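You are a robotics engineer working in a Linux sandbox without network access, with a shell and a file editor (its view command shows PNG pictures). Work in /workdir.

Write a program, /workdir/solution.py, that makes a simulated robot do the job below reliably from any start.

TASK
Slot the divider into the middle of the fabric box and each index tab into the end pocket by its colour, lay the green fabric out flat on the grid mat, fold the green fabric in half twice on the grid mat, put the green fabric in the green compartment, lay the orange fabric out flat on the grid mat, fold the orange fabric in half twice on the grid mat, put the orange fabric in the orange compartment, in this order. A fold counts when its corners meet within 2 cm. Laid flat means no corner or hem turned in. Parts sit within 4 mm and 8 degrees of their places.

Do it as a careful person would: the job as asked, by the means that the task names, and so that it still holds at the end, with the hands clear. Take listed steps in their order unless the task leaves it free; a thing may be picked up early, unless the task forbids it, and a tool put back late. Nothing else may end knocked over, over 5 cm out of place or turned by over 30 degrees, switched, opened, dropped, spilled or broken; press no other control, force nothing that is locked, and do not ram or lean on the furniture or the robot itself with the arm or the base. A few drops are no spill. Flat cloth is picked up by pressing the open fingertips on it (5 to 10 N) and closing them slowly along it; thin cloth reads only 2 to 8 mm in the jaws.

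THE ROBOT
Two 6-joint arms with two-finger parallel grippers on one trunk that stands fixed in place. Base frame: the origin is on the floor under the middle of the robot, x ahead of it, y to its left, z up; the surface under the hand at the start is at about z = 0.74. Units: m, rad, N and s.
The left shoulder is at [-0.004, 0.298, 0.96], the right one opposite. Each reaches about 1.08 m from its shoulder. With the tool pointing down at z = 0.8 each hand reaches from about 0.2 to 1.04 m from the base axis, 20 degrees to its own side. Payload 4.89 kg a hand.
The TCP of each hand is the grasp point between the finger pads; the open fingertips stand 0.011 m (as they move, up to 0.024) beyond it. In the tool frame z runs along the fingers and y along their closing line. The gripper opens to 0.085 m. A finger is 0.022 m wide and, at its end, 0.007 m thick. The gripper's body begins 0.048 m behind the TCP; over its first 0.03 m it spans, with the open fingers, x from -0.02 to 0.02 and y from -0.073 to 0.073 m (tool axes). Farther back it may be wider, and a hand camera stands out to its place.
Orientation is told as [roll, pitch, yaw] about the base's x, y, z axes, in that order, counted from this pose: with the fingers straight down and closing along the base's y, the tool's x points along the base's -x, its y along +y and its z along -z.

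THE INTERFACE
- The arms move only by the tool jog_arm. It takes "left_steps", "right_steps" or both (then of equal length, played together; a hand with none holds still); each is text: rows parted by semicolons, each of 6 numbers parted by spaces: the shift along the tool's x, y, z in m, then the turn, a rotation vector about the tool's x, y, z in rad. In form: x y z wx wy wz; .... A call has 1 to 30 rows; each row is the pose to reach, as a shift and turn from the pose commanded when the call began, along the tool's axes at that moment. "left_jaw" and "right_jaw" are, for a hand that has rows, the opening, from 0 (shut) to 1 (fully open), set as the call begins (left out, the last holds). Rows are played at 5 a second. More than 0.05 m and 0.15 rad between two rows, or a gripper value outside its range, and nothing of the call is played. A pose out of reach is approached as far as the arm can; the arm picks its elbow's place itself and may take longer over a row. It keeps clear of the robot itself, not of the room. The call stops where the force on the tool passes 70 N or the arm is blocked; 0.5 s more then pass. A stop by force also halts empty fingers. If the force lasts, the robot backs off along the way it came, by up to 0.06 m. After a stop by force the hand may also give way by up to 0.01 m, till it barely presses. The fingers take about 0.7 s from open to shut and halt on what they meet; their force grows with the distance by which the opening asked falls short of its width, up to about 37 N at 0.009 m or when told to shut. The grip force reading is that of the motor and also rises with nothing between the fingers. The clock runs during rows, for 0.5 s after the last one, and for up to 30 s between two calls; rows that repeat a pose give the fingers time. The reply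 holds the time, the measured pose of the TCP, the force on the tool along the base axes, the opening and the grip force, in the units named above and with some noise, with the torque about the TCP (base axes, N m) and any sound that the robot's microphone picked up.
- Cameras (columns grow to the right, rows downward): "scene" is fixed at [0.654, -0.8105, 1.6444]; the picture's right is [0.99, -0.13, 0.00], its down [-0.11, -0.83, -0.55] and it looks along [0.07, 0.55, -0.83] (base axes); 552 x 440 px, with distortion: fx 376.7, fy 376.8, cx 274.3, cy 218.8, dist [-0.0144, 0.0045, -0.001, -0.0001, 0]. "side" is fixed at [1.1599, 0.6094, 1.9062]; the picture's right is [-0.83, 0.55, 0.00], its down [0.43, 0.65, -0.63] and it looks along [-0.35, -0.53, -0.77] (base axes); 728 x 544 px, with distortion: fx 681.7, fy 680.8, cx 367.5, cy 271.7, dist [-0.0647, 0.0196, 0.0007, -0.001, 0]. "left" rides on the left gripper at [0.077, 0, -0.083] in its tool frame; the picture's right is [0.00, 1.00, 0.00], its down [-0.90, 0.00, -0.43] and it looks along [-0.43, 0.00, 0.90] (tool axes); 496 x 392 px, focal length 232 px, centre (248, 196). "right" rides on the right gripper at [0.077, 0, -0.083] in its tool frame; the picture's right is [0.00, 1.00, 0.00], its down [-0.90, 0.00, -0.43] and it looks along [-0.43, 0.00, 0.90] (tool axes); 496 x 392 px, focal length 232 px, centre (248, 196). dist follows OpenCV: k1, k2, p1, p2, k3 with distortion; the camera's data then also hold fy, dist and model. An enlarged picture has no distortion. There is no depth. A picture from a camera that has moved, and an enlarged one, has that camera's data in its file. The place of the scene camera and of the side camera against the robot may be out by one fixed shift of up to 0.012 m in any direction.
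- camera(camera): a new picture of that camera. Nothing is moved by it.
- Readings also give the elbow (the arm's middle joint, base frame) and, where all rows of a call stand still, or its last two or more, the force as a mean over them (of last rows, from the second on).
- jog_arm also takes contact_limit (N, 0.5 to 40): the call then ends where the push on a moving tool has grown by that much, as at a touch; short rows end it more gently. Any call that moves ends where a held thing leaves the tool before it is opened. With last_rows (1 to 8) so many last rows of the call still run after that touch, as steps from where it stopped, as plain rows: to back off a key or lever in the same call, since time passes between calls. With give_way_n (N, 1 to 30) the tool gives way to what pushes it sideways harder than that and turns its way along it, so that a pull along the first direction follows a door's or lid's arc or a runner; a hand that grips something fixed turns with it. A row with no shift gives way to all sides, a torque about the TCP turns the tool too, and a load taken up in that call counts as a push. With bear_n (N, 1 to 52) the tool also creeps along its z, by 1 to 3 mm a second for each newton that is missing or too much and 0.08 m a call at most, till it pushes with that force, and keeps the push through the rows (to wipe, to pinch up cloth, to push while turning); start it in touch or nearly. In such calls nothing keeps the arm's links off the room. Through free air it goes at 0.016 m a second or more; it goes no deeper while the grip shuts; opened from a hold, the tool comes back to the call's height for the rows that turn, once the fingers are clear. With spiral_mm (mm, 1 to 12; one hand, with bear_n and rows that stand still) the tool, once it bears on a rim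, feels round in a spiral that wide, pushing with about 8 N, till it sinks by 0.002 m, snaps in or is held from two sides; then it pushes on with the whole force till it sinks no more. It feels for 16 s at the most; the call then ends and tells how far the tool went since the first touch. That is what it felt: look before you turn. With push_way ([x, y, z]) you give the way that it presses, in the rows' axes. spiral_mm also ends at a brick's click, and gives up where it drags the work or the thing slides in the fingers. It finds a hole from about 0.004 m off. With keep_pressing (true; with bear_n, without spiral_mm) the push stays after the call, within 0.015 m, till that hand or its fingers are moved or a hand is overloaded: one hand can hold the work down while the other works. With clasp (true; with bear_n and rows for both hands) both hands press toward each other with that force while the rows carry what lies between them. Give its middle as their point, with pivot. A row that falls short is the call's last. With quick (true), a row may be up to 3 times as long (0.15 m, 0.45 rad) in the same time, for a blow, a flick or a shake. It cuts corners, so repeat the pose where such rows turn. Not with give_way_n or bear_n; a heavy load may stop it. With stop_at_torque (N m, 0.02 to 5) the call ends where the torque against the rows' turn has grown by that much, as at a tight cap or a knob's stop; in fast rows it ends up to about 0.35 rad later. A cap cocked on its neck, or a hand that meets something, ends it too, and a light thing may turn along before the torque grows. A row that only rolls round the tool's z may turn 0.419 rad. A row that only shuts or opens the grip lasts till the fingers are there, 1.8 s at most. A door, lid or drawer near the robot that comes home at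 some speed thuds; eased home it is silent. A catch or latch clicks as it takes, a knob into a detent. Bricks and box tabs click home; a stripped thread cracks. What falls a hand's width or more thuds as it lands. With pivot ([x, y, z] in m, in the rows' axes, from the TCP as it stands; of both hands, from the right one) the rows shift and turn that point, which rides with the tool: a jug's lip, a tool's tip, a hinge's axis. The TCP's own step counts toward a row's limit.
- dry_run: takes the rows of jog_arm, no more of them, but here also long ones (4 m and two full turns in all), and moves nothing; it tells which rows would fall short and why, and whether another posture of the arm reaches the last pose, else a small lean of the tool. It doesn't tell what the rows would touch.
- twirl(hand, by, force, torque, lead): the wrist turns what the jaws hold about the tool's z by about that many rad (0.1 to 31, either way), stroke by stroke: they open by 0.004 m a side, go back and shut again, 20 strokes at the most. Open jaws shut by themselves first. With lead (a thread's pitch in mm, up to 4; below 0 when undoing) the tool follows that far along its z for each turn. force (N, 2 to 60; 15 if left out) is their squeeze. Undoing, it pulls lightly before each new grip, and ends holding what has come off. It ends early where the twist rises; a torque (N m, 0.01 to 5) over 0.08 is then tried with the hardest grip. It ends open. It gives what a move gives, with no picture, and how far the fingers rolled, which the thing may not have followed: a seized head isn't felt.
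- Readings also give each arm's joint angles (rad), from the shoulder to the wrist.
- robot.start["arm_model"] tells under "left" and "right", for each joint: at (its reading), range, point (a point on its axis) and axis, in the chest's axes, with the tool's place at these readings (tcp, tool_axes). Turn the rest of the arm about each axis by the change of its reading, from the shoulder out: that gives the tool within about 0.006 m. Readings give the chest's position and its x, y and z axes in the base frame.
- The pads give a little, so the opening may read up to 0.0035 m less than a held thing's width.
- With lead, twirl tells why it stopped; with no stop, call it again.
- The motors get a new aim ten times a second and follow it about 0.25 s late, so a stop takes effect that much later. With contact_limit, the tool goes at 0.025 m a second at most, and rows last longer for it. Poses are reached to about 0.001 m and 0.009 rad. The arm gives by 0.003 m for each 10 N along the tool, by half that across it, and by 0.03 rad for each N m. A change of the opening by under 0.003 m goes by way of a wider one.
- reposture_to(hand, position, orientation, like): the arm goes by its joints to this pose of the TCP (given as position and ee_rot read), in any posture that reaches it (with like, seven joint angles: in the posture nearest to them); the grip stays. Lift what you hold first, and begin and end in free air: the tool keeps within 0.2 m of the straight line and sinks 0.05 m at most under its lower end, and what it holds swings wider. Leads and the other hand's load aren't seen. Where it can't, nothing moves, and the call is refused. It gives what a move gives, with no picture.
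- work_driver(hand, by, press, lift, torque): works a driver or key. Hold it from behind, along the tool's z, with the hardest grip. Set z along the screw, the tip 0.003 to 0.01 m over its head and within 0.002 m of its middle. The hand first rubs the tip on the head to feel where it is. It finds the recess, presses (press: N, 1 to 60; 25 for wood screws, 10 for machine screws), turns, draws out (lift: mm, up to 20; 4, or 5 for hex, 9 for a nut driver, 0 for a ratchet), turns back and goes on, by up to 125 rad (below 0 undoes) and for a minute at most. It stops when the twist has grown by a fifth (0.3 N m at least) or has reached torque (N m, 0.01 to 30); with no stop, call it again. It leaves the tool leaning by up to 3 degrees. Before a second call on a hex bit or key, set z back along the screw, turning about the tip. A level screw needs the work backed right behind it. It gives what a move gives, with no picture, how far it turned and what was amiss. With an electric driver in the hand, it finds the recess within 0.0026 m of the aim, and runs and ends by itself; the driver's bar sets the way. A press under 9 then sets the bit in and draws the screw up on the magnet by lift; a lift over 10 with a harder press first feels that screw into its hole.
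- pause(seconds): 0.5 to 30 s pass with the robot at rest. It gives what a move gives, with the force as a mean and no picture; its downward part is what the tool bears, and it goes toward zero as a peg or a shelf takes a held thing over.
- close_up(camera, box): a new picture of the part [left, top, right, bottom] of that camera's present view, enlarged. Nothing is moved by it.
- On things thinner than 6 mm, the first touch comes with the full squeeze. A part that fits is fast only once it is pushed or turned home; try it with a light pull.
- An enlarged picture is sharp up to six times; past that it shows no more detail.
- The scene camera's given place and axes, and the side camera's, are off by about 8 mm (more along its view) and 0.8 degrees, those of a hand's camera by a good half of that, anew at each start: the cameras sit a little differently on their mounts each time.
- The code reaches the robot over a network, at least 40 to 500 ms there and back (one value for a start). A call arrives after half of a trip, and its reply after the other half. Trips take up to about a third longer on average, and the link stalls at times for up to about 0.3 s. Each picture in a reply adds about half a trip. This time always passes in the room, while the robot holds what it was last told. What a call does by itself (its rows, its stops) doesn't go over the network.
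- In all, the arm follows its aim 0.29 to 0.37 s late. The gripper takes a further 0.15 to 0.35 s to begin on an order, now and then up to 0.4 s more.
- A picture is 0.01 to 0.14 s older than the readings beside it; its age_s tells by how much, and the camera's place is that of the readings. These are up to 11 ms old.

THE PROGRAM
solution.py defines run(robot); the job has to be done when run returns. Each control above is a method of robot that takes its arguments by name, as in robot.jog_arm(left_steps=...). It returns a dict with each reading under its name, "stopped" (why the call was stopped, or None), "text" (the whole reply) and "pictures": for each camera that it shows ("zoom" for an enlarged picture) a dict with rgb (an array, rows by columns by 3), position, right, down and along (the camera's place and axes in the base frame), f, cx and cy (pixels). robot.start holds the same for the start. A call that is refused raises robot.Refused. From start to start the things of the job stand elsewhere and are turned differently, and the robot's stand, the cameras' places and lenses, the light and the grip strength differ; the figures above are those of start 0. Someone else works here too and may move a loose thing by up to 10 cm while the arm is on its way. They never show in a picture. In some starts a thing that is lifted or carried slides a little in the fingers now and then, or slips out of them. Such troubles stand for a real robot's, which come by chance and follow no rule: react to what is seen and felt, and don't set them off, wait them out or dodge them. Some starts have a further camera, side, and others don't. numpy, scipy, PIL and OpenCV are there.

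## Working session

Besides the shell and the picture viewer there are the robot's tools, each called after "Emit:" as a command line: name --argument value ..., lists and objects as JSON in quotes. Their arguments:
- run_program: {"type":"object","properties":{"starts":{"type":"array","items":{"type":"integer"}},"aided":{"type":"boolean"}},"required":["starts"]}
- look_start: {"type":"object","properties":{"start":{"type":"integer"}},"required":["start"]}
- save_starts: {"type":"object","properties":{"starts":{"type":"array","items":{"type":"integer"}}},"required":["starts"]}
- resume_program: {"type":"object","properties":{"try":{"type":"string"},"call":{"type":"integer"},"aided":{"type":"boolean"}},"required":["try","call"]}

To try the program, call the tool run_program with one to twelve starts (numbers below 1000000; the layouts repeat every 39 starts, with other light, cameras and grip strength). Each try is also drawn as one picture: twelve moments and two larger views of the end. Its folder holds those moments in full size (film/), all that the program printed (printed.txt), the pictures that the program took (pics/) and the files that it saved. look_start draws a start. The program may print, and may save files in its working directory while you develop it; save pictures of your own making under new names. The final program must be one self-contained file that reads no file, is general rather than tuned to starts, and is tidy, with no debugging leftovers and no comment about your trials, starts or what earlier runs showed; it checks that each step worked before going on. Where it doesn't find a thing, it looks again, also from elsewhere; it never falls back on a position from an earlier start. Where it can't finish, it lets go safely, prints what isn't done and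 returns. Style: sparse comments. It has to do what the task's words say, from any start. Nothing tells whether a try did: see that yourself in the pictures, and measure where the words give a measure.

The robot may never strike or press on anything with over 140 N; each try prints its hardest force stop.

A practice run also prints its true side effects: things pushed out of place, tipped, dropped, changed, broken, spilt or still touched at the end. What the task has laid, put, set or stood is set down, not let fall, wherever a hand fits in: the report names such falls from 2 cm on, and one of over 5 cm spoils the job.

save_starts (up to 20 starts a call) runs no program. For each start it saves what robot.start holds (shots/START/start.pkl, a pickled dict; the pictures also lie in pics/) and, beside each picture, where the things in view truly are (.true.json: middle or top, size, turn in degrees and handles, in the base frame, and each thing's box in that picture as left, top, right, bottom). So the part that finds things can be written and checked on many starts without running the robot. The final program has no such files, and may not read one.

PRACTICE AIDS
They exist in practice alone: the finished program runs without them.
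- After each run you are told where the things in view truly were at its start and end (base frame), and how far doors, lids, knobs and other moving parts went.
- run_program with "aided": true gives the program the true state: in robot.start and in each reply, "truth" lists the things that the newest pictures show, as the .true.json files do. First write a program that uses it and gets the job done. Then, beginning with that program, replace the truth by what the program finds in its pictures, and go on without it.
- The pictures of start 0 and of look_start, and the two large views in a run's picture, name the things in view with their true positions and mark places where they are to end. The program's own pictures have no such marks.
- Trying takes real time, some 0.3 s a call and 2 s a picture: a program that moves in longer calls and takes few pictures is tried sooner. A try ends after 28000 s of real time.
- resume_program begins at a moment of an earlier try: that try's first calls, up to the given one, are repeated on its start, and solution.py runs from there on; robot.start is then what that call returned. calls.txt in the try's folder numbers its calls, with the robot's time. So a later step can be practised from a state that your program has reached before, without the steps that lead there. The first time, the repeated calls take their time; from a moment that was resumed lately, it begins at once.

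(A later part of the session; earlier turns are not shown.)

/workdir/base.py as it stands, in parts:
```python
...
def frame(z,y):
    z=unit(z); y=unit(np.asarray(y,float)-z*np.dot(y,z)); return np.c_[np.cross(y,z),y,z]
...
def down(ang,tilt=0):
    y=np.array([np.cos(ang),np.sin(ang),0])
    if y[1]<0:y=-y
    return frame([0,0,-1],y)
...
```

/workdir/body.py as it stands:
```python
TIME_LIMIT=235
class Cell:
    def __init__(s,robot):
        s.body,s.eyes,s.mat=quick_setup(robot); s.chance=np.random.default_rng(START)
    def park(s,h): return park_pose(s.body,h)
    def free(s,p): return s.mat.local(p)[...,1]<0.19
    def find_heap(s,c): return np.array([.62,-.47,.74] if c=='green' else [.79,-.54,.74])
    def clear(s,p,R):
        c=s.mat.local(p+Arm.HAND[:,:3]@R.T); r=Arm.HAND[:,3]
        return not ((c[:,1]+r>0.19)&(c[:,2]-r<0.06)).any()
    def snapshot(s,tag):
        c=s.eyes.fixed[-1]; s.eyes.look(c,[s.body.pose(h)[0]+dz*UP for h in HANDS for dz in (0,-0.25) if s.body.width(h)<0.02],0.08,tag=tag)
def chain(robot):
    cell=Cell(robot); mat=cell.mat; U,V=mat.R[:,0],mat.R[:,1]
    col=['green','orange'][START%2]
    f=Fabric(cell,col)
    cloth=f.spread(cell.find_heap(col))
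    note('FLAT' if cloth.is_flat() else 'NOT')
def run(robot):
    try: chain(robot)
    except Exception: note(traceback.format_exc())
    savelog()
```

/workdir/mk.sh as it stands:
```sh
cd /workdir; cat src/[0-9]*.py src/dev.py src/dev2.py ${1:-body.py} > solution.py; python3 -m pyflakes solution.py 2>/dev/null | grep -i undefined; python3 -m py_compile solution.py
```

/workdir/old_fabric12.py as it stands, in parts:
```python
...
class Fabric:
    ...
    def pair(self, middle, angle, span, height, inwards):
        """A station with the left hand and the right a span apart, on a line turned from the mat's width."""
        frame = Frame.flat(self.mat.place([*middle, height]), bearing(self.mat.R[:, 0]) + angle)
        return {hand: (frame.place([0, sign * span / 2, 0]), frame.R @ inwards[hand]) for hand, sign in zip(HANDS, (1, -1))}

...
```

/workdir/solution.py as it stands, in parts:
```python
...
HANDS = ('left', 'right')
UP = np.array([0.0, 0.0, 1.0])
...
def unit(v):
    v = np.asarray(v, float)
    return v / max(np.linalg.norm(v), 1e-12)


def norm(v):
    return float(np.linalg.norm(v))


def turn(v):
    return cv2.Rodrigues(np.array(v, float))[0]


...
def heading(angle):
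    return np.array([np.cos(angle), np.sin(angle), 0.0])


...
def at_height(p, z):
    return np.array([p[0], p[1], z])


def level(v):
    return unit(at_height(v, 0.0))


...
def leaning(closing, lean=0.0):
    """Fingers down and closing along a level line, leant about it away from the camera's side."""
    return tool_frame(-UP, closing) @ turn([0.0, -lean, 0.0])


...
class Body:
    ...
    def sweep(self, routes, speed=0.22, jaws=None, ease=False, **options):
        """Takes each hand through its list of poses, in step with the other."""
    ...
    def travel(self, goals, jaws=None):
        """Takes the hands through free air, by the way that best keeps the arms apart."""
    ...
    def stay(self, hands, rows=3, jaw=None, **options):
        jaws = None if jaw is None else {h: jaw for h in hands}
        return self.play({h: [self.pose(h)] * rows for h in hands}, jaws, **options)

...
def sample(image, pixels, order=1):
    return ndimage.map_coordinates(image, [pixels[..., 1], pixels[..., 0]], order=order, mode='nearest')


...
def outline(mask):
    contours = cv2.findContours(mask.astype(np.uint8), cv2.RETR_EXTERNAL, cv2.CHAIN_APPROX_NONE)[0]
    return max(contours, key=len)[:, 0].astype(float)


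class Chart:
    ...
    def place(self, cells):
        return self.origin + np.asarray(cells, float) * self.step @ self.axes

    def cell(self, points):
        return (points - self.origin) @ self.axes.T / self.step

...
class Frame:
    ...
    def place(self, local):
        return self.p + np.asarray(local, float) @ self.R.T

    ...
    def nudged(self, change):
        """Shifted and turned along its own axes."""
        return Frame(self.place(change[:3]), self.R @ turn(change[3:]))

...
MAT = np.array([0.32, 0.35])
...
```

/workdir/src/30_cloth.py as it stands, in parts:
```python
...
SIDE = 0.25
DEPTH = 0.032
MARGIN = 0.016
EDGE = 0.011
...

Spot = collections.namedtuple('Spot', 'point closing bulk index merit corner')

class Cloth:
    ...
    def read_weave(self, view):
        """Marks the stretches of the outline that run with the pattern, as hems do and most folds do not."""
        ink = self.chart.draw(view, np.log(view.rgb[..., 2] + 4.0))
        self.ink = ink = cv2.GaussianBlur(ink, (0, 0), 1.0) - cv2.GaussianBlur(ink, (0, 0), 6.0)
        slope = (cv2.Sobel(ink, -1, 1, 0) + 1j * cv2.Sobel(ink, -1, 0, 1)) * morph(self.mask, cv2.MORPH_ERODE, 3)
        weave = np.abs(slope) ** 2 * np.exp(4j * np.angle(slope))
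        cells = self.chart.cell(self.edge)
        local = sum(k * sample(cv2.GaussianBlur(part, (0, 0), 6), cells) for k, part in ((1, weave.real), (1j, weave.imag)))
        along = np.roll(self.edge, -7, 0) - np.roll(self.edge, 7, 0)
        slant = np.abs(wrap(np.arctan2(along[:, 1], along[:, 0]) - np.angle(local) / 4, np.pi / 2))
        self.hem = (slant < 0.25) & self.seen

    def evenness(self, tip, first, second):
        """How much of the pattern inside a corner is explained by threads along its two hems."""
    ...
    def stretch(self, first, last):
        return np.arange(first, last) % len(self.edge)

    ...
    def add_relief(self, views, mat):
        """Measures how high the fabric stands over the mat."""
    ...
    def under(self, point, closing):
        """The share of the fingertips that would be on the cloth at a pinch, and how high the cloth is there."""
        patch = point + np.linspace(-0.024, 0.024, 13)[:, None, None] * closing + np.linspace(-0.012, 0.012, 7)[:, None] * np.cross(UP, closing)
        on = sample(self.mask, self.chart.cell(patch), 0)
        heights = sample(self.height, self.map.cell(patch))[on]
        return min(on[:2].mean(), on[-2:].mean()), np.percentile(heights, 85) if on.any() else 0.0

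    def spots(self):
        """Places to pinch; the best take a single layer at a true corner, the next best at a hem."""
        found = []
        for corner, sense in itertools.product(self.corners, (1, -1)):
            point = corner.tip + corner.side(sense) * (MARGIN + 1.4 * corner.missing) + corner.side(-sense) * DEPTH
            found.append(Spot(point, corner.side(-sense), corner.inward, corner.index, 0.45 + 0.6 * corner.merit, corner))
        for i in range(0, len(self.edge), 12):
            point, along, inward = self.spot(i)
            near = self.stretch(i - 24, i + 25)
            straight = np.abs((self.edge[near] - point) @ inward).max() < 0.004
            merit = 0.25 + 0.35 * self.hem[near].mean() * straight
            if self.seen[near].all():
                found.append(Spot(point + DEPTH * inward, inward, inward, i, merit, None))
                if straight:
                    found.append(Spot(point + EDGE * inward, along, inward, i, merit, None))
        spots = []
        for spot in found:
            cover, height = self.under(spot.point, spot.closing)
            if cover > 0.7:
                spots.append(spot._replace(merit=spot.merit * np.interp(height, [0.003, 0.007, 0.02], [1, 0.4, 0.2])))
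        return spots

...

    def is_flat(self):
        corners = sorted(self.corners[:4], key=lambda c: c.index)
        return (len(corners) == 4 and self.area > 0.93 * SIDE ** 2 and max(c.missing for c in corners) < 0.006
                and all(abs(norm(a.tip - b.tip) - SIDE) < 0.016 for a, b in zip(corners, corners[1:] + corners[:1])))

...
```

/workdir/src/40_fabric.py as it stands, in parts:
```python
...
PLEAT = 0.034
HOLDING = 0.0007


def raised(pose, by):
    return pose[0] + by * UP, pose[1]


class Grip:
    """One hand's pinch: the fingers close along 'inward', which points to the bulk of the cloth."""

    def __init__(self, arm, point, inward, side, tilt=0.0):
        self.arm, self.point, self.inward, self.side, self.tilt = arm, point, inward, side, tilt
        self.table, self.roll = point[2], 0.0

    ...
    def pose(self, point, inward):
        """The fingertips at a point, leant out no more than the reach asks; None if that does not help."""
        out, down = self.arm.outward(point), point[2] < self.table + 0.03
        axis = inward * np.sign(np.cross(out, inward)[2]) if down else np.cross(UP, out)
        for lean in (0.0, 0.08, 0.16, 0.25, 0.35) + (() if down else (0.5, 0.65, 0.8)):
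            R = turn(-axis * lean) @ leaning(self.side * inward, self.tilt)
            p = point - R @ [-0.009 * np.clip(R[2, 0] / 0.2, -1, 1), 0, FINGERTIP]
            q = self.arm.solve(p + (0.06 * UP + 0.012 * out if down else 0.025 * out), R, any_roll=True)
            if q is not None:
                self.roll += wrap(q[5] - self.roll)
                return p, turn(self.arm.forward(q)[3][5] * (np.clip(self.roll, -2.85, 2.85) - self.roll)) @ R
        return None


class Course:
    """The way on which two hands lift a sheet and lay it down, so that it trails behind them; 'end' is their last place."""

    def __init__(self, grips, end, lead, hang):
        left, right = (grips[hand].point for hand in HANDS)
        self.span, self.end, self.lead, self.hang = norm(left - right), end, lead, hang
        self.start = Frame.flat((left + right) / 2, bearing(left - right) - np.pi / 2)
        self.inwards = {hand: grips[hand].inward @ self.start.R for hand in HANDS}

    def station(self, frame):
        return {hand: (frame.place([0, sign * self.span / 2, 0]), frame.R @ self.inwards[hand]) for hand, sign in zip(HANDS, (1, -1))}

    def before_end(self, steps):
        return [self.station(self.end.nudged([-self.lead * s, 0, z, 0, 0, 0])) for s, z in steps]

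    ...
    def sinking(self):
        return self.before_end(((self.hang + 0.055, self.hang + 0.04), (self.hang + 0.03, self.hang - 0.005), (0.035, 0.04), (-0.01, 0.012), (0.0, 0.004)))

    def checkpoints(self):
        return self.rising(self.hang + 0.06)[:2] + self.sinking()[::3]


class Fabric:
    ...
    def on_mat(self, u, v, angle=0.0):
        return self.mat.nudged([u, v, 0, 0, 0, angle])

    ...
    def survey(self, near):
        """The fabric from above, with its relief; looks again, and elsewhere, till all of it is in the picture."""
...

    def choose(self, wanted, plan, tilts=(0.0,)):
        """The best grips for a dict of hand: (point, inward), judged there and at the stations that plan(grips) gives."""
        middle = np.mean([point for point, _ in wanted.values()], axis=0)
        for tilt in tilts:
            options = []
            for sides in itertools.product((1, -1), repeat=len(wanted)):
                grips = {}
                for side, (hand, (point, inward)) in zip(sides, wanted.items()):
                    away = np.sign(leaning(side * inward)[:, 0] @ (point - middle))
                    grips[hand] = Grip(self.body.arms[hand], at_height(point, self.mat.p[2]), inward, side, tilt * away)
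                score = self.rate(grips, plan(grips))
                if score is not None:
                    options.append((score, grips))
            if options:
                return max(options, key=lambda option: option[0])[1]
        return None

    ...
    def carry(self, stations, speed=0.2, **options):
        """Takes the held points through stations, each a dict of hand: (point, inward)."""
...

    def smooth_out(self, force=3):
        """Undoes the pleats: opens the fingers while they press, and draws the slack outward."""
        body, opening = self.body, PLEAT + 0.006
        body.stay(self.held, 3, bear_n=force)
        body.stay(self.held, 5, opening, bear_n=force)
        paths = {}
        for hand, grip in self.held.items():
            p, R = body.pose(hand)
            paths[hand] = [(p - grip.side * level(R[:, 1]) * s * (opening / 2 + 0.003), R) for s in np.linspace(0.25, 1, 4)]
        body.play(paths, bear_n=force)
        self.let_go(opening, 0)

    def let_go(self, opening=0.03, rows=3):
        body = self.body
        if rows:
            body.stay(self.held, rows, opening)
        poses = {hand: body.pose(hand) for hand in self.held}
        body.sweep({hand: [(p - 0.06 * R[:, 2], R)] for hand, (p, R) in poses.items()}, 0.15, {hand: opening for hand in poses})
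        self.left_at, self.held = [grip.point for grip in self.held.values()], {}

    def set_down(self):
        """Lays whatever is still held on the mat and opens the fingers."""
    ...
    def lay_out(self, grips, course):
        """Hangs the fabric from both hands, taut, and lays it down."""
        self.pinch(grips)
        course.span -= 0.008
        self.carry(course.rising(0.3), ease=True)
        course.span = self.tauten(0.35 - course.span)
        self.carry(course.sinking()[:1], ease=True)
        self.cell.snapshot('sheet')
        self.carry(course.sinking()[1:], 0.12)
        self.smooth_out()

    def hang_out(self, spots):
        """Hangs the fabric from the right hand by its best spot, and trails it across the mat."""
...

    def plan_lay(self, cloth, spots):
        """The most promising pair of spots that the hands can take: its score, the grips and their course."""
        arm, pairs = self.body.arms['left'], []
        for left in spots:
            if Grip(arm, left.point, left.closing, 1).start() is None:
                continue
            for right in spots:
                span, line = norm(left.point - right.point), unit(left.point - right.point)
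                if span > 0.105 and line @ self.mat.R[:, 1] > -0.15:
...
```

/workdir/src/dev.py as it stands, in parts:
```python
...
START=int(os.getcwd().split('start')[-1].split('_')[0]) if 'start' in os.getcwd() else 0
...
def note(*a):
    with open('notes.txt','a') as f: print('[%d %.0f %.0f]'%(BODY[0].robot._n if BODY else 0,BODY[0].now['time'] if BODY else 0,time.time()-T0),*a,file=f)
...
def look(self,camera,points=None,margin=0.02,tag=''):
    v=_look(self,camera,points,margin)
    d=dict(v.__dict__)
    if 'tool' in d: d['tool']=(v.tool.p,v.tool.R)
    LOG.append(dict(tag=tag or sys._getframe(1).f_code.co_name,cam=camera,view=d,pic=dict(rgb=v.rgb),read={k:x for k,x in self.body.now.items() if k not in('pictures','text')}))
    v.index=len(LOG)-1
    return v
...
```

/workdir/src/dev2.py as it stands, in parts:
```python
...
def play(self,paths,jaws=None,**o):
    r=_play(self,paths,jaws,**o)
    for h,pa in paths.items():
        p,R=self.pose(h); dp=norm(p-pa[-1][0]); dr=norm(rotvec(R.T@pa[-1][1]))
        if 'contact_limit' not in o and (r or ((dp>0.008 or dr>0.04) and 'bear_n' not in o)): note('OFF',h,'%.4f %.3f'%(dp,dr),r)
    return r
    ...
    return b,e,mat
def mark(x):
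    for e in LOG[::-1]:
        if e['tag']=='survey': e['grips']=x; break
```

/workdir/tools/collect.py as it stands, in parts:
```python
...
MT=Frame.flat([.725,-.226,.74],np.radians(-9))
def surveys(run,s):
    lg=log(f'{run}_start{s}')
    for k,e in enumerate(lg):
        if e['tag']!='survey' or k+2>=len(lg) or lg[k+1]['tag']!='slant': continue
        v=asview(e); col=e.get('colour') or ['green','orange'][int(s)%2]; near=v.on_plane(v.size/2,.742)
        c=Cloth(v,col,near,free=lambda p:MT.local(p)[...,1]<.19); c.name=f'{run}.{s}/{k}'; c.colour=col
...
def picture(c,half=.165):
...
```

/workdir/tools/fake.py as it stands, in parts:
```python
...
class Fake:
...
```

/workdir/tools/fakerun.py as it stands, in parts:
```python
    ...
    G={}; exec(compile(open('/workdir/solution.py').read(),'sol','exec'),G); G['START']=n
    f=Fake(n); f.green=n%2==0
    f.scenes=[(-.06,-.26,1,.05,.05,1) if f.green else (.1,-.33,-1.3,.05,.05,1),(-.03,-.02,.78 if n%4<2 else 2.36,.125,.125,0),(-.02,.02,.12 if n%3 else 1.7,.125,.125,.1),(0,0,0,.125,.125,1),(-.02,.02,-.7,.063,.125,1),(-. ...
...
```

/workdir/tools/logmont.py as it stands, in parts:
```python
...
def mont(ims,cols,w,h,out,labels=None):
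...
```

View /workdir/view/a.png

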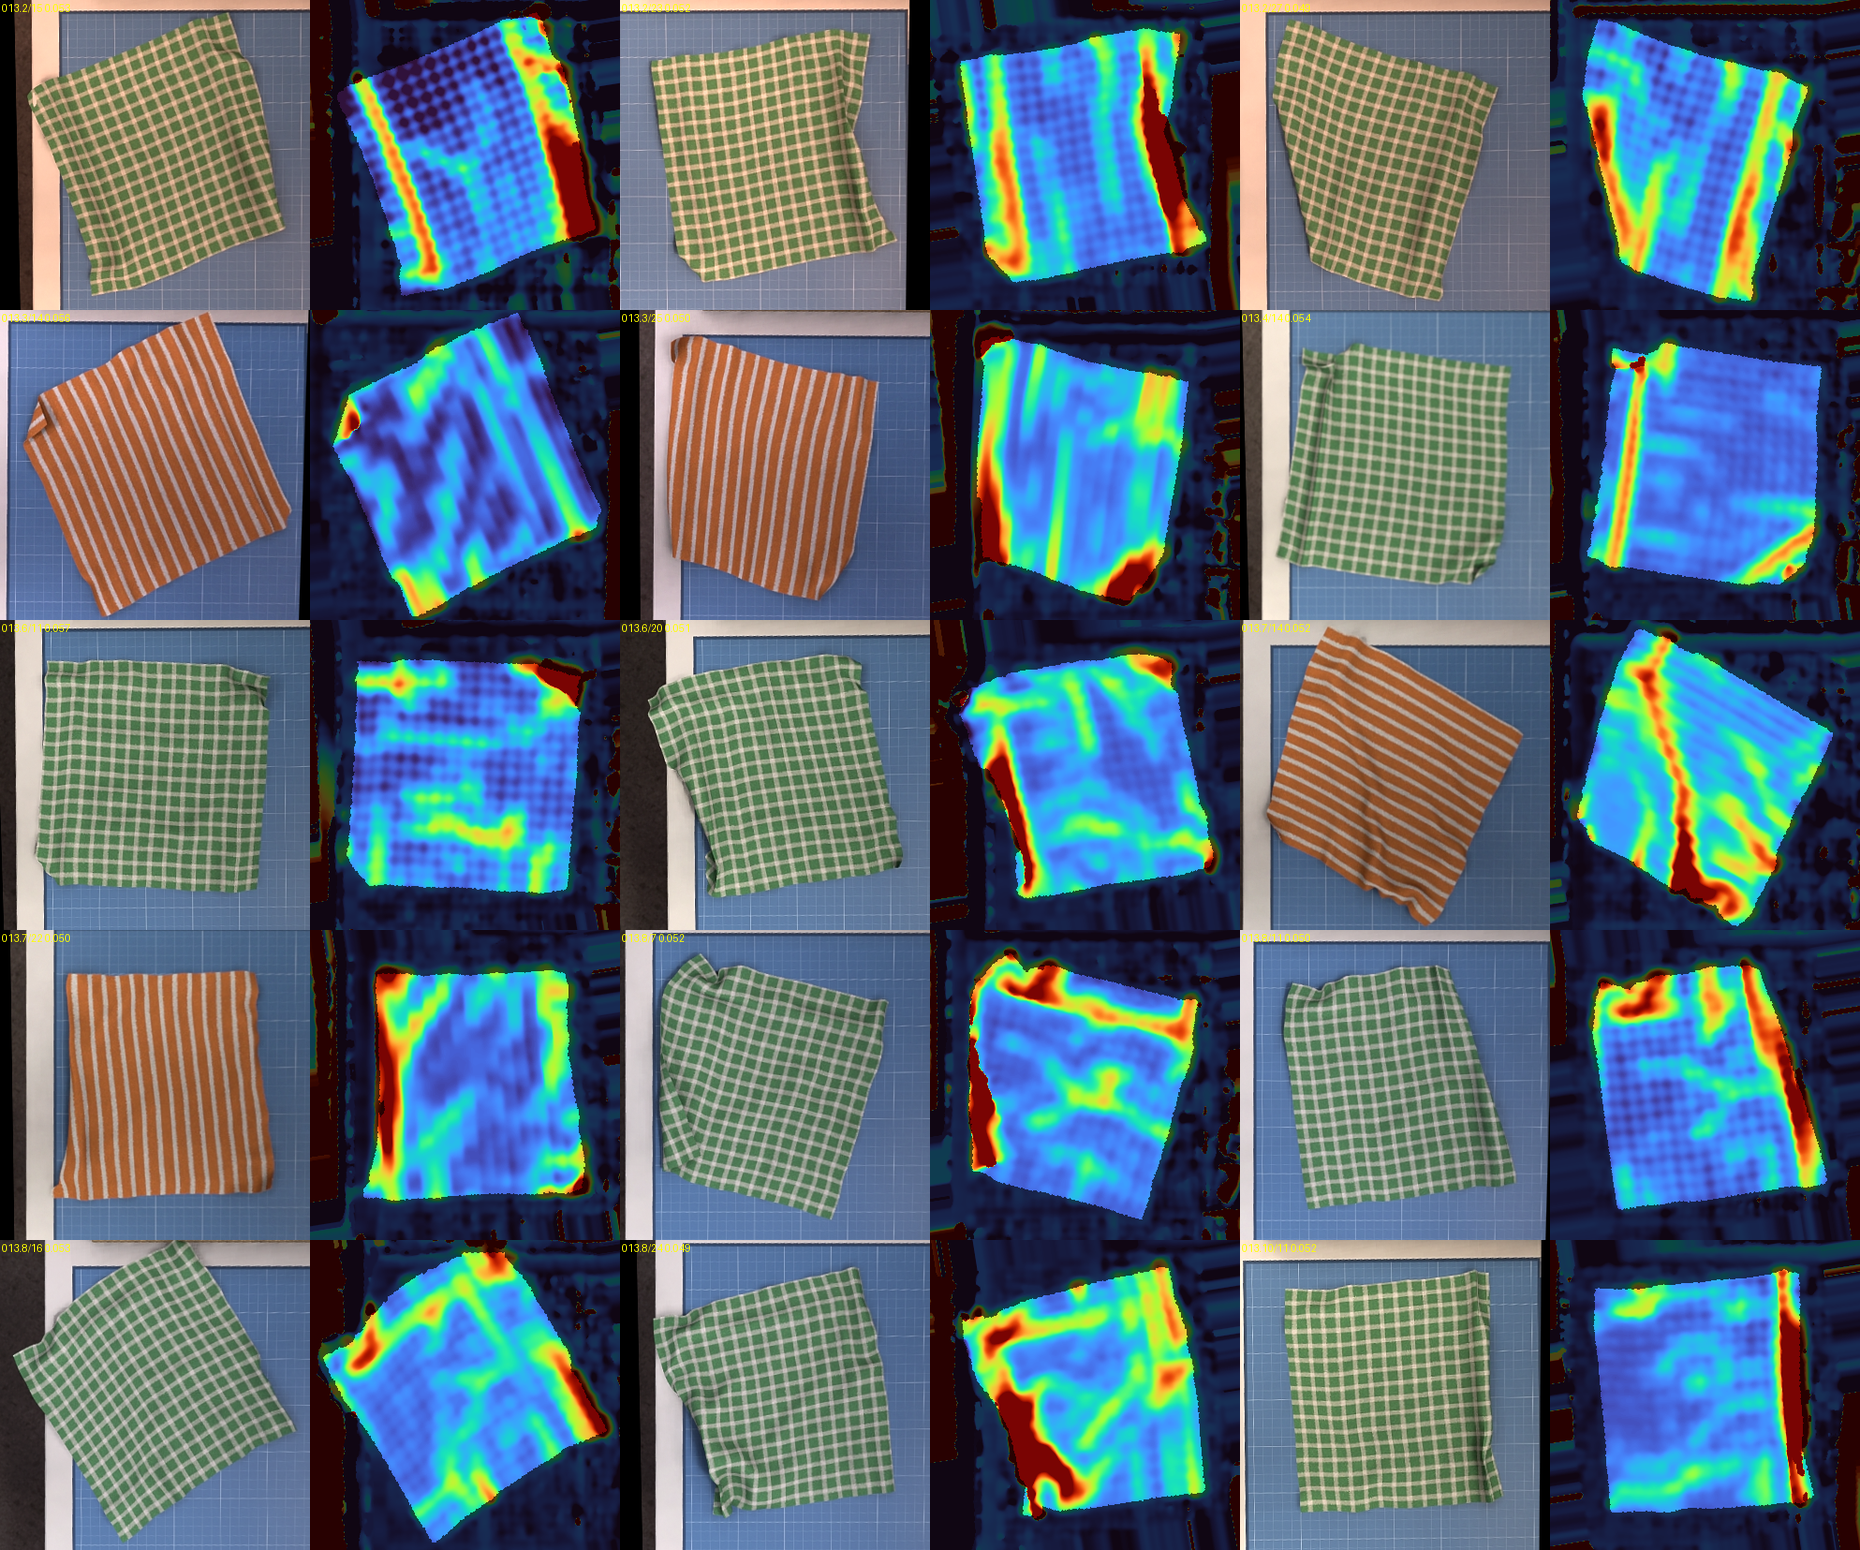

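```bash
cd /workdir; cp src/40_fabric.py old_fabric13.py; cp src/30_cloth.py old_cloth13.py; python3 - <<'EOF'
import re
p='src/30_cloth.py'; s=open(p).read()
s=s.replace("""        self.hem = (slant < 0.25) & self.seen
""","""        self.hem = (slant < 0.25) & self.seen
        self.grain = np.angle(weave.sum()) / 4
""")
s=s.replace("Spot = collections.namedtuple('Spot', 'point closing bulk index merit corner')",
"Spot = collections.namedtuple('Spot', 'point closing bulk merit corner')\nFlaw = collections.namedtuple('Flaw', 'point outward missing height')")
s=s.replace("np.percentile(heights, 85) if on.any()","np.median(heights) if on.any()")
a=s.index("    def spots(self):"); b=s.index("    def is_flat(self):")
s=s[:a]+'''    def spots(self, depth):
        """Places to pinch; the best take a single layer at a true corner, the next best at a hem."""
        found = []
        for corner, sense in itertools.product(self.corners, (1, -1)):
            point = corner.tip + corner.side(sense) * (MARGIN + 1.4 * corner.missing) + corner.side(-sense) * DEPTH
            found.append(Spot(point, corner.side(-sense), corner.inward, 0.5 + 0.5 * corner.merit, corner))
        for i in range(0, len(self.edge), 12):
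            point, along, inward = self.spot(i)
            near = self.stretch(i - 20, i + 21)
            straight = np.abs((self.edge[near] - point) @ inward).max() < 0.004
            merit = 0.25 + 0.35 * self.hem[near].mean() * straight
            if self.seen[near].all():
                found.append(Spot(point + DEPTH * inward, inward, inward, merit, None))
                if straight:
                    found.append(Spot(point + EDGE * inward, along, inward, merit - 0.1, None))
        spots = []
        for spot in found:
            cover, height = self.under(spot.point, spot.closing)
            if cover > 0.7:
                point = spot.point + spot.closing * (depth - DEPTH) * (spot.closing @ spot.bulk > 0.5)
                spots.append(spot._replace(point=point, merit=spot.merit * np.interp(height, [0.0045, 0.009, 0.02], [1, 0.5, 0.25])))
        return spots

    def chord(self, point, way):
        """Where a line through the cloth enters and leaves it."""
        line = point + np.arange(-0.36, 0.36, 0.001)[:, None] * way
        on = np.flatnonzero(sample(self.mask, self.chart.cell(line), 0))
        return (line[on[0]], line[on[-1]]) if len(on) else (point, point)

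    def peak(self, point, outward, depth):
        """The greatest height on a strip that leads in from the outline."""
        strip = point - np.arange(0.002, depth, 0.002)[:, None] * outward
        return float(sample(self.height, self.map.cell(strip)).max())

    def flaws(self):
        """The places on the outline where cloth is missing from the square."""
        axes = np.array([heading(self.grain), heading(self.grain + np.pi / 2)])
        local = (self.edge - self.middle) @ axes.T
        low, high = np.percentile(local, [6, 94], axis=0)
        found = []
        for k in (0, 1):
            for offset in np.linspace(low[1 - k] + 0.04, high[1 - k] - 0.04, 3):
                ends = self.chord(self.middle + offset * axes[1 - k], axes[k])
                missing = SIDE - norm(ends[1] - ends[0])
                flaws = [Flaw(end, way, missing, self.peak(end, way, 0.05)) for end, way in zip(ends, (-axes[k], axes[k]))]
                if missing > 0.012:
                    found.append(max(flaws, key=lambda flaw: flaw.height))
        for signs in itertools.product((1, -1), repeat=2):
            outward = unit(signs @ axes)
            ideal = self.middle + np.where(np.array(signs) > 0, high, low) @ axes
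            reach = (self.edge - ideal) @ outward
            point = self.edge[reach > reach.max() - 0.004].mean(0)
            sharp = [c for c in self.corners if norm(c.tip - point) < 0.02 and c.missing < 0.006]
            height = self.peak(point, outward, 0.03)
            if not sharp or height > 0.009:
                found.append(Flaw(point, outward, max(-reach.max(), 0.01), height))
        return found

'''+s[b:]
open(p,'w').write(s)

p='src/40_fabric.py'; s=open(p).read()
s=s.replace('''    def __init__(self, arm, point, inward, side, tilt=0.0):
        self.arm, self.point, self.inward, self.side, self.tilt = arm, point, inward, side, tilt''',
'''    def __init__(self, arm, point, inward, side, tilt=(0.0, 0.0, 0.0), shut=False):
        self.arm, self.point, self.inward, self.side, self.tilt, self.shut = arm, point, inward, side, np.array(tilt), shut''')
s=s.replace("if down else np.cross(UP, out)\n","if down and not self.shut else np.cross(UP, out)\n")
s=s.replace("leaning(self.side * inward, self.tilt)\n","leaning(self.side * inward) @ turn(self.tilt)\n")
s=s.replace('''        return {hand: (frame.place([0, sign * self.span / 2, 0]), frame.R @ self.inwards[hand]) for hand, sign in zip(HANDS, (1, -1))}''',
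'''        left = min(self.span / 2, SIDE / 2 - MARGIN)
        return {hand: (frame.place([0, v, 0]), frame.R @ self.inwards[hand]) for hand, v in zip(HANDS, (left, left - self.span))}''')
s=s.replace('''        return [self.station(self.end.nudged([-self.lead * s, 0, z, 0, 0, 0])) for s, z in steps]''',
'''        return [self.station(self.end.nudged([-self.lead * min(s, self.run), 0, z, 0, 0, 0])) for s, z in steps]''')
s=s.replace("def __init__(self, grips, end, lead, hang):","def __init__(self, grips, end, lead, hang, run):")
s=s.replace("self.span, self.end, self.lead, self.hang = norm(left - right), end, lead, hang","self.span, self.end, self.lead, self.hang, self.run = norm(left - right), end, lead, hang, run")
s=s.replace("((self.hang + 0.055, self.hang + 0.04), (self.hang + 0.03, self.hang - 0.005), (0.035, 0.04), (-0.01, 0.012), (0.0, 0.004))",
"((self.hang + 0.035, self.hang + 0.04), (min(self.hang + 0.01, self.run - 0.02), self.hang - 0.005), (0.025, 0.045), (-0.016, 0.026), (0.0, 0.003))")
s=s.replace("def choose(self, wanted, plan, tilts=(0.0,)):","def choose(self, wanted, plan, tilts=(0.0,), shut=False):")
s=s.replace('''                    away = np.sign(leaning(side * inward)[:, 0] @ (point - middle))
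                    grips[hand] = Grip(self.body.arms[hand], at_height(point, self.mat.p[2]), inward, side, tilt * away)''',
'''                    x, y, _ = unit(point - middle) @ leaning(side * inward)
                    away = np.array([y, -x, 0.0] if shut else [0.0, -np.sign(x), 0.0])
                    grips[hand] = Grip(self.body.arms[hand], at_height(point, self.mat.p[2]), inward, side, tilt * away, shut)''')
a=s.index("    def smooth_out(self"); b=s.index("    def let_go(self")
s=s[:a]+'''    def smooth_out(self, lead=1):
        """Undoes the pleats: opens the fingers while they press, and draws the slack outward."""
        body, opening, force = self.body, PLEAT + 0.006, SMOOTH
        body.stay(self.held, 3, bear_n=force)
        body.stay(self.held, 5, opening, bear_n=force)
        paths = {}
        for hand, grip in self.held.items():
            p, R = body.pose(hand)
            way = -grip.side * level(R[:, 1]) if np.isscalar(lead) else lead
            paths[hand] = [(p + way * s * DRAW, R) for s in np.linspace(0.15, 1, 6)]
        body.play(paths, bear_n=force)
        self.let_go(opening, 0)

'''+s[b:]
s=s.replace("HOLDING = 0.0007\n","HOLDING = 0.0007\nDRAW = 0.05\nSMOOTH = 6\nWIPE = 4\n")
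s=s.replace('''        self.carry(course.sinking()[1:], 0.12)
        self.smooth_out()''','''        self.carry(course.sinking()[1:], 0.12)
        self.smooth_out(course.lead * course.end.R[:, 0])''')
a=s.index("    def plan_lay(self")
s=s[:a]+'''    def plan_lay(self, cloth, spots, flip):
        """The most promising pair of spots that the hands can take: the poorer spot's merit, the grips and their course."""
        arm, pairs = self.body.arms['left'], []
        squareness = np.interp(cloth.area, [0.03, 0.05], [0.3, 1.0])
        for left in spots:
            if Grip(arm, left.point, left.closing, 1).start() is None:
                continue
            for right in spots:
                span, line = norm(left.point - right.point), unit(left.point - right.point)
                if span < 0.105 or line @ self.mat.R[:, 1] < -0.15:
                    continue
                ahead = np.array([line[1], -line[0], 0.0])
                side = np.sign((left.bulk + right.bulk + 10 * (cloth.middle - left.point)) @ ahead) or 1.0
                beyond = ((left.point - cloth.edge[::10]) @ ahead * side).max()
                aligned = min(spot.bulk @ unit(side * ahead - sign * line * bool(spot.corner)) for spot, sign in ((left, 1), (right, -1)))
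                shared = aligned > 0.9 and beyond < 0.05
                score = left.merit + right.merit + min(span, 0.22) * (2.0 + 2.0 * shared * squareness) - 0.3 * (span > 0.27)
                score += 0.08 * shared * sum(abs(spot.closing @ line) < 0.5 for spot in (left, right))
                pairs.append((score - 6 * squareness * max(beyond - 0.04, 0), left, right, shared, side))
        tried = []
        for score, left, right, shared, side in sorted(pairs, key=lambda pair: -pair[0]):
            points, line = np.array([left.point, right.point]), unit(left.point - right.point)
            if sum(np.abs(points - other).max() < 0.03 for other in tried) >= 3:
                continue
            if len(tried) > 60:
                break
            tried.append(points)
            lead, span = side if flip else -side, norm(points[0] - points[1])
            aside = shared * (bool(left.corner) - bool(right.corner)) * max(SIDE / 2 - MARGIN - span / 2, 0)
            end = self.on_mat(-0.02, 0.01, 0.12).nudged([lead * (SIDE / 2 - DEPTH - 0.02), aside, 0, 0, 0, 0])
            run = self.mat.local(end.p)[0] + MAT[0] / 2 + 0.012 if lead > 0 else 1.0
            course = lambda grips: Course(grips, end, lead, SIDE - DEPTH if shared else SIDE, run)
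            wanted = {hand: (spot.point, spot.closing * np.sign(spot.closing @ (spot.bulk - 0.3 * sign * line)))
                      for hand, spot, sign in zip(HANDS, (left, right), (1, -1))}
            grips = self.choose(wanted, lambda grips: course(grips).checkpoints(), (0.0, 0.2, 0.38))
            if grips:
                note('flip' if flip else 'pair', '%.2f/%.2f n%d' % (score, max(p[0] for p in pairs), len(tried)), 'hem' * bool(shared), lead, 't%.1f' % norm(grips['left'].tilt),
                     *['%s%s%.2f' % (self.mat.local(s.point)[:2].round(2), 'C' if s.corner else 'd' if s.closing is s.bulk else 'e', s.merit) for s in (left, right)])
                mark([(s.point, s.closing) for s in (left, right)])
                return min(left.merit, right.merit), grips, course(grips)
        return None

    def plan_wipe(self, cloth, flaw):
        """A stroke over a flaw, away from a place where the other hand holds the fabric down."""
        for swing, tilt in itertools.product((0.0, 0.3, -0.3, 0.7, -0.7), (0.15, 0.4)):
            way = turn(swing * UP) @ flaw.outward
            start = flaw.point - way * min(flaw.missing + 0.04, 0.09)
            end = flaw.point + way * min(flaw.missing + 0.015, 0.06)
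            entry = cloth.chord(start, way)[0]
            for pin, wiper in itertools.product((min(norm(start - entry) - 0.022, most) for most in (0.16, 0.24)), HANDS[::-1]):
                holder = HANDS[wiper == 'left']
                wanted = {wiper: (start, way), holder: (start - pin * way, way)}
                station = {wiper: (at_height(end, self.mat.p[2]), way), holder: (at_height(start - pin * way, self.mat.p[2]), way)}
                grips = self.choose(wanted, lambda _: [station], (tilt,), shut=True) if pin > 0.08 else None
                if grips:
                    return grips, wiper, holder, end - start
        return None

    def wipe(self, grips, wiper, holder, stroke, inward=False):
        body = self.body
        poses = {hand: grip.start() for hand, grip in grips.items()}
        if inward:
            poses[wiper] = poses[wiper][0] + stroke / 2 + 0.004 * unit(stroke), poses[wiper][1]
        body.travel({hand: raised(pose, 0.07) for hand, pose in poses.items()}, {hand: 0.0 for hand in grips})
        body.sweep({hand: [raised(pose, 0.005)] for hand, pose in poses.items()}, 0.15)
        if inward:
            body.stay(grips, 3, bear_n=WIPE)
            body.play({hand: [(body.pose(hand)[0] - unit(stroke) * s, body.pose(hand)[1]) for s in np.linspace(0.005, 0.045, 8)] for hand in grips}, bear_n=WIPE)
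        else:
            body.stay([holder], 3, bear_n=2 * WIPE + 6, keep_pressing=True)
            p, R = body.pose(wiper)
            shares = np.r_[0, 0, np.linspace(0, 1, 2 + int(norm(stroke) / 0.01))]
            stopped = body.play({wiper: [(p + s * stroke, R) for s in shares]}, bear_n=WIPE)
            note('w', wiper[0], '%.2f' % norm(grips[wiper].tilt), body.force(holder).round(0), body.force(wiper).round(0), stopped or '')
        body.sweep({hand: [raised(body.pose(hand), 0.07)] for hand in grips})

    def iron(self, cloth, inward=False):
        done = []
        for flaw in sorted(cloth.flaws(), key=lambda flaw: -flaw.missing)[:STROKES]:
            plan = self.plan_wipe(cloth, flaw)
            if plan:
                grips, wiper, holder, stroke = plan
                done.append((grips[holder].point, grips[wiper].point, grips[wiper].point + stroke, inward))
                self.wipe(*plan, inward)
            else:
                note('no stroke', self.mat.local(flaw.point)[:2].round(2))
        mark(done, 'strokes')

    def spread(self, near, tries=24):
        cloth, idle, last, gain = self.survey(near), 0, None, 0.0
        for k in range(tries + 1):
            note('cloth %.4f' % cloth.area, ['%s %.2f %.0f' % (self.mat.local(c.tip)[:2].round(2), c.merit, 1000 * c.missing) for c in cloth.corners])
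            if cloth.is_flat() or k == tries or self.body.now['time'] > TIME_LIMIT:
                return cloth
            square = cloth.area > 0.047
            try:
                if square and (last != 'iron' or gain > 0.002):
                    last = 'iron'
                    self.iron(cloth)
                elif square and self.cell.inward and not getattr(self, 'did', 0):
                    last, self.did = 'inward', 1
                    self.iron(cloth, True)
                else:
                    used = lambda spot: any(norm(spot.point - point) < 0.05 for point in self.left_at)
                    spots = [spot._replace(merit=spot.merit - 0.15 * used(spot) + self.cell.chance.uniform(0, 0.05)) for spot in cloth.spots(0.014 if square else DEPTH)]
                    plan = self.plan_lay(cloth, spots, square) if idle < 3 else None
                    last, self.did = 'lay' if plan else 'hang', 0
                    if plan:
                        self.lay_out(*plan[1:])
                    else:
                        self.hang_out(spots)
            except Trouble as trouble:
                note(trouble)
                self.set_down()
            before, cloth = cloth, self.survey(self.mat.place([-0.02, 0.0, 0.0]) if self.mat.local(self.left_at[0])[1] > -0.2 else cloth.middle)
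            gain = cloth.area - before.area
            idle = 0 if last == 'hang' or cloth.area > 0.047 else idle + (gain < 0.003)
'''
s=s.replace("WIPE = 4\n","WIPE = 4\nSTROKES = 5\n")
open(p,'w').write(s)
p='src/dev2.py'; s=open(p).read()
s=s.replace("def mark(x):","def mark(x,key='grips'):").replace("e['grips']=x","e[key]=x")
open(p,'w').write(s)
p='body.py'; s=open(p).read()
s=s.replace("TIME_LIMIT=235","TIME_LIMIT=300").replace("    col=['green','orange'][START%2]\n","    global WIPE,SMOOTH\n    col='green'; WIPE=[2.5,6][START%2]; SMOOTH=[4,8][START//2%2]; cell.inward=START//4!=1\n")
open(p,'w').write(s)
p='src/dev.py'; s=open(p).read()
s=s.replace("cam=camera,view=d,","cam=camera,view=d,colour=getattr(sys._getframe(1).f_locals.get('self'),'colour',None),")
open(p,'w').write(s)
p='tools/fakerun.py'; s=open(p).read()
s=s.replace("f.green=n%2==0","f.green=True")
open(p,'w').write(s)
EOF
sh mk.sh
cat > tools/t9.py <<'EOF'
from collect import *
from fake import *
import time
G={}; exec(compile(open('/workdir/solution.py').read(),'sol','exec'),G)
os.makedirs('/tmp/fk',exist_ok=True); os.chdir('/tmp/fk')
class C(G['Cell']):
    def __init__(s): s.body=G['Body'](Fake(0)); s.eyes=None; s.mat=MT; s.chance=np.random.default_rng(0)
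G['note']=lambda *a: None
f=G['Fabric'](C(),'green'); ims=[];L=[]
for c in [c for s in range(12) for c in surveys('013',s) if c.area>.047][:24]:
    c.add_relief(c.views,MT); ch,im=picture(c,.19); t=time.time(); P=lambda p:tuple(int(x) for x in ch.cell(p))
    for fl in c.flaws():
        pl=f.plan_wipe(c,fl); cv2.circle(im,P(fl.point),4,(255,0,0),-1)
        if pl:
            g,w,h,st=pl; col=(255,255,0) if w=='right' else (0,255,255)
            cv2.arrowedLine(im,P(g[w].point),P(g[w].point+st),col,2); cv2.circle(im,P(g[h].point),3,col,1+2*(norm(g[h].tilt)>.2))
    t1=time.time(); pl=f.plan_lay(c,c.spots(.014),True)
    if pl:
        for g in pl[1].values():
            w=np.cross(UP,g.inward)*.011
            for sg in(1,-1): cv2.line(im,*(P(g.point+sg*g.inward*.02+k*w) for k in(1,-1)),(255,0,255),3)
    ims.append(im[::-1]); L.append('%s %.3f %.1f %.1f'%(c.name,c.area,t1-t,time.time()-t1))
mont(ims,6,310,310,'/workdir/view/a.png',L)
EOF
python3 tools/t9.py
```

```text
(no output)
```

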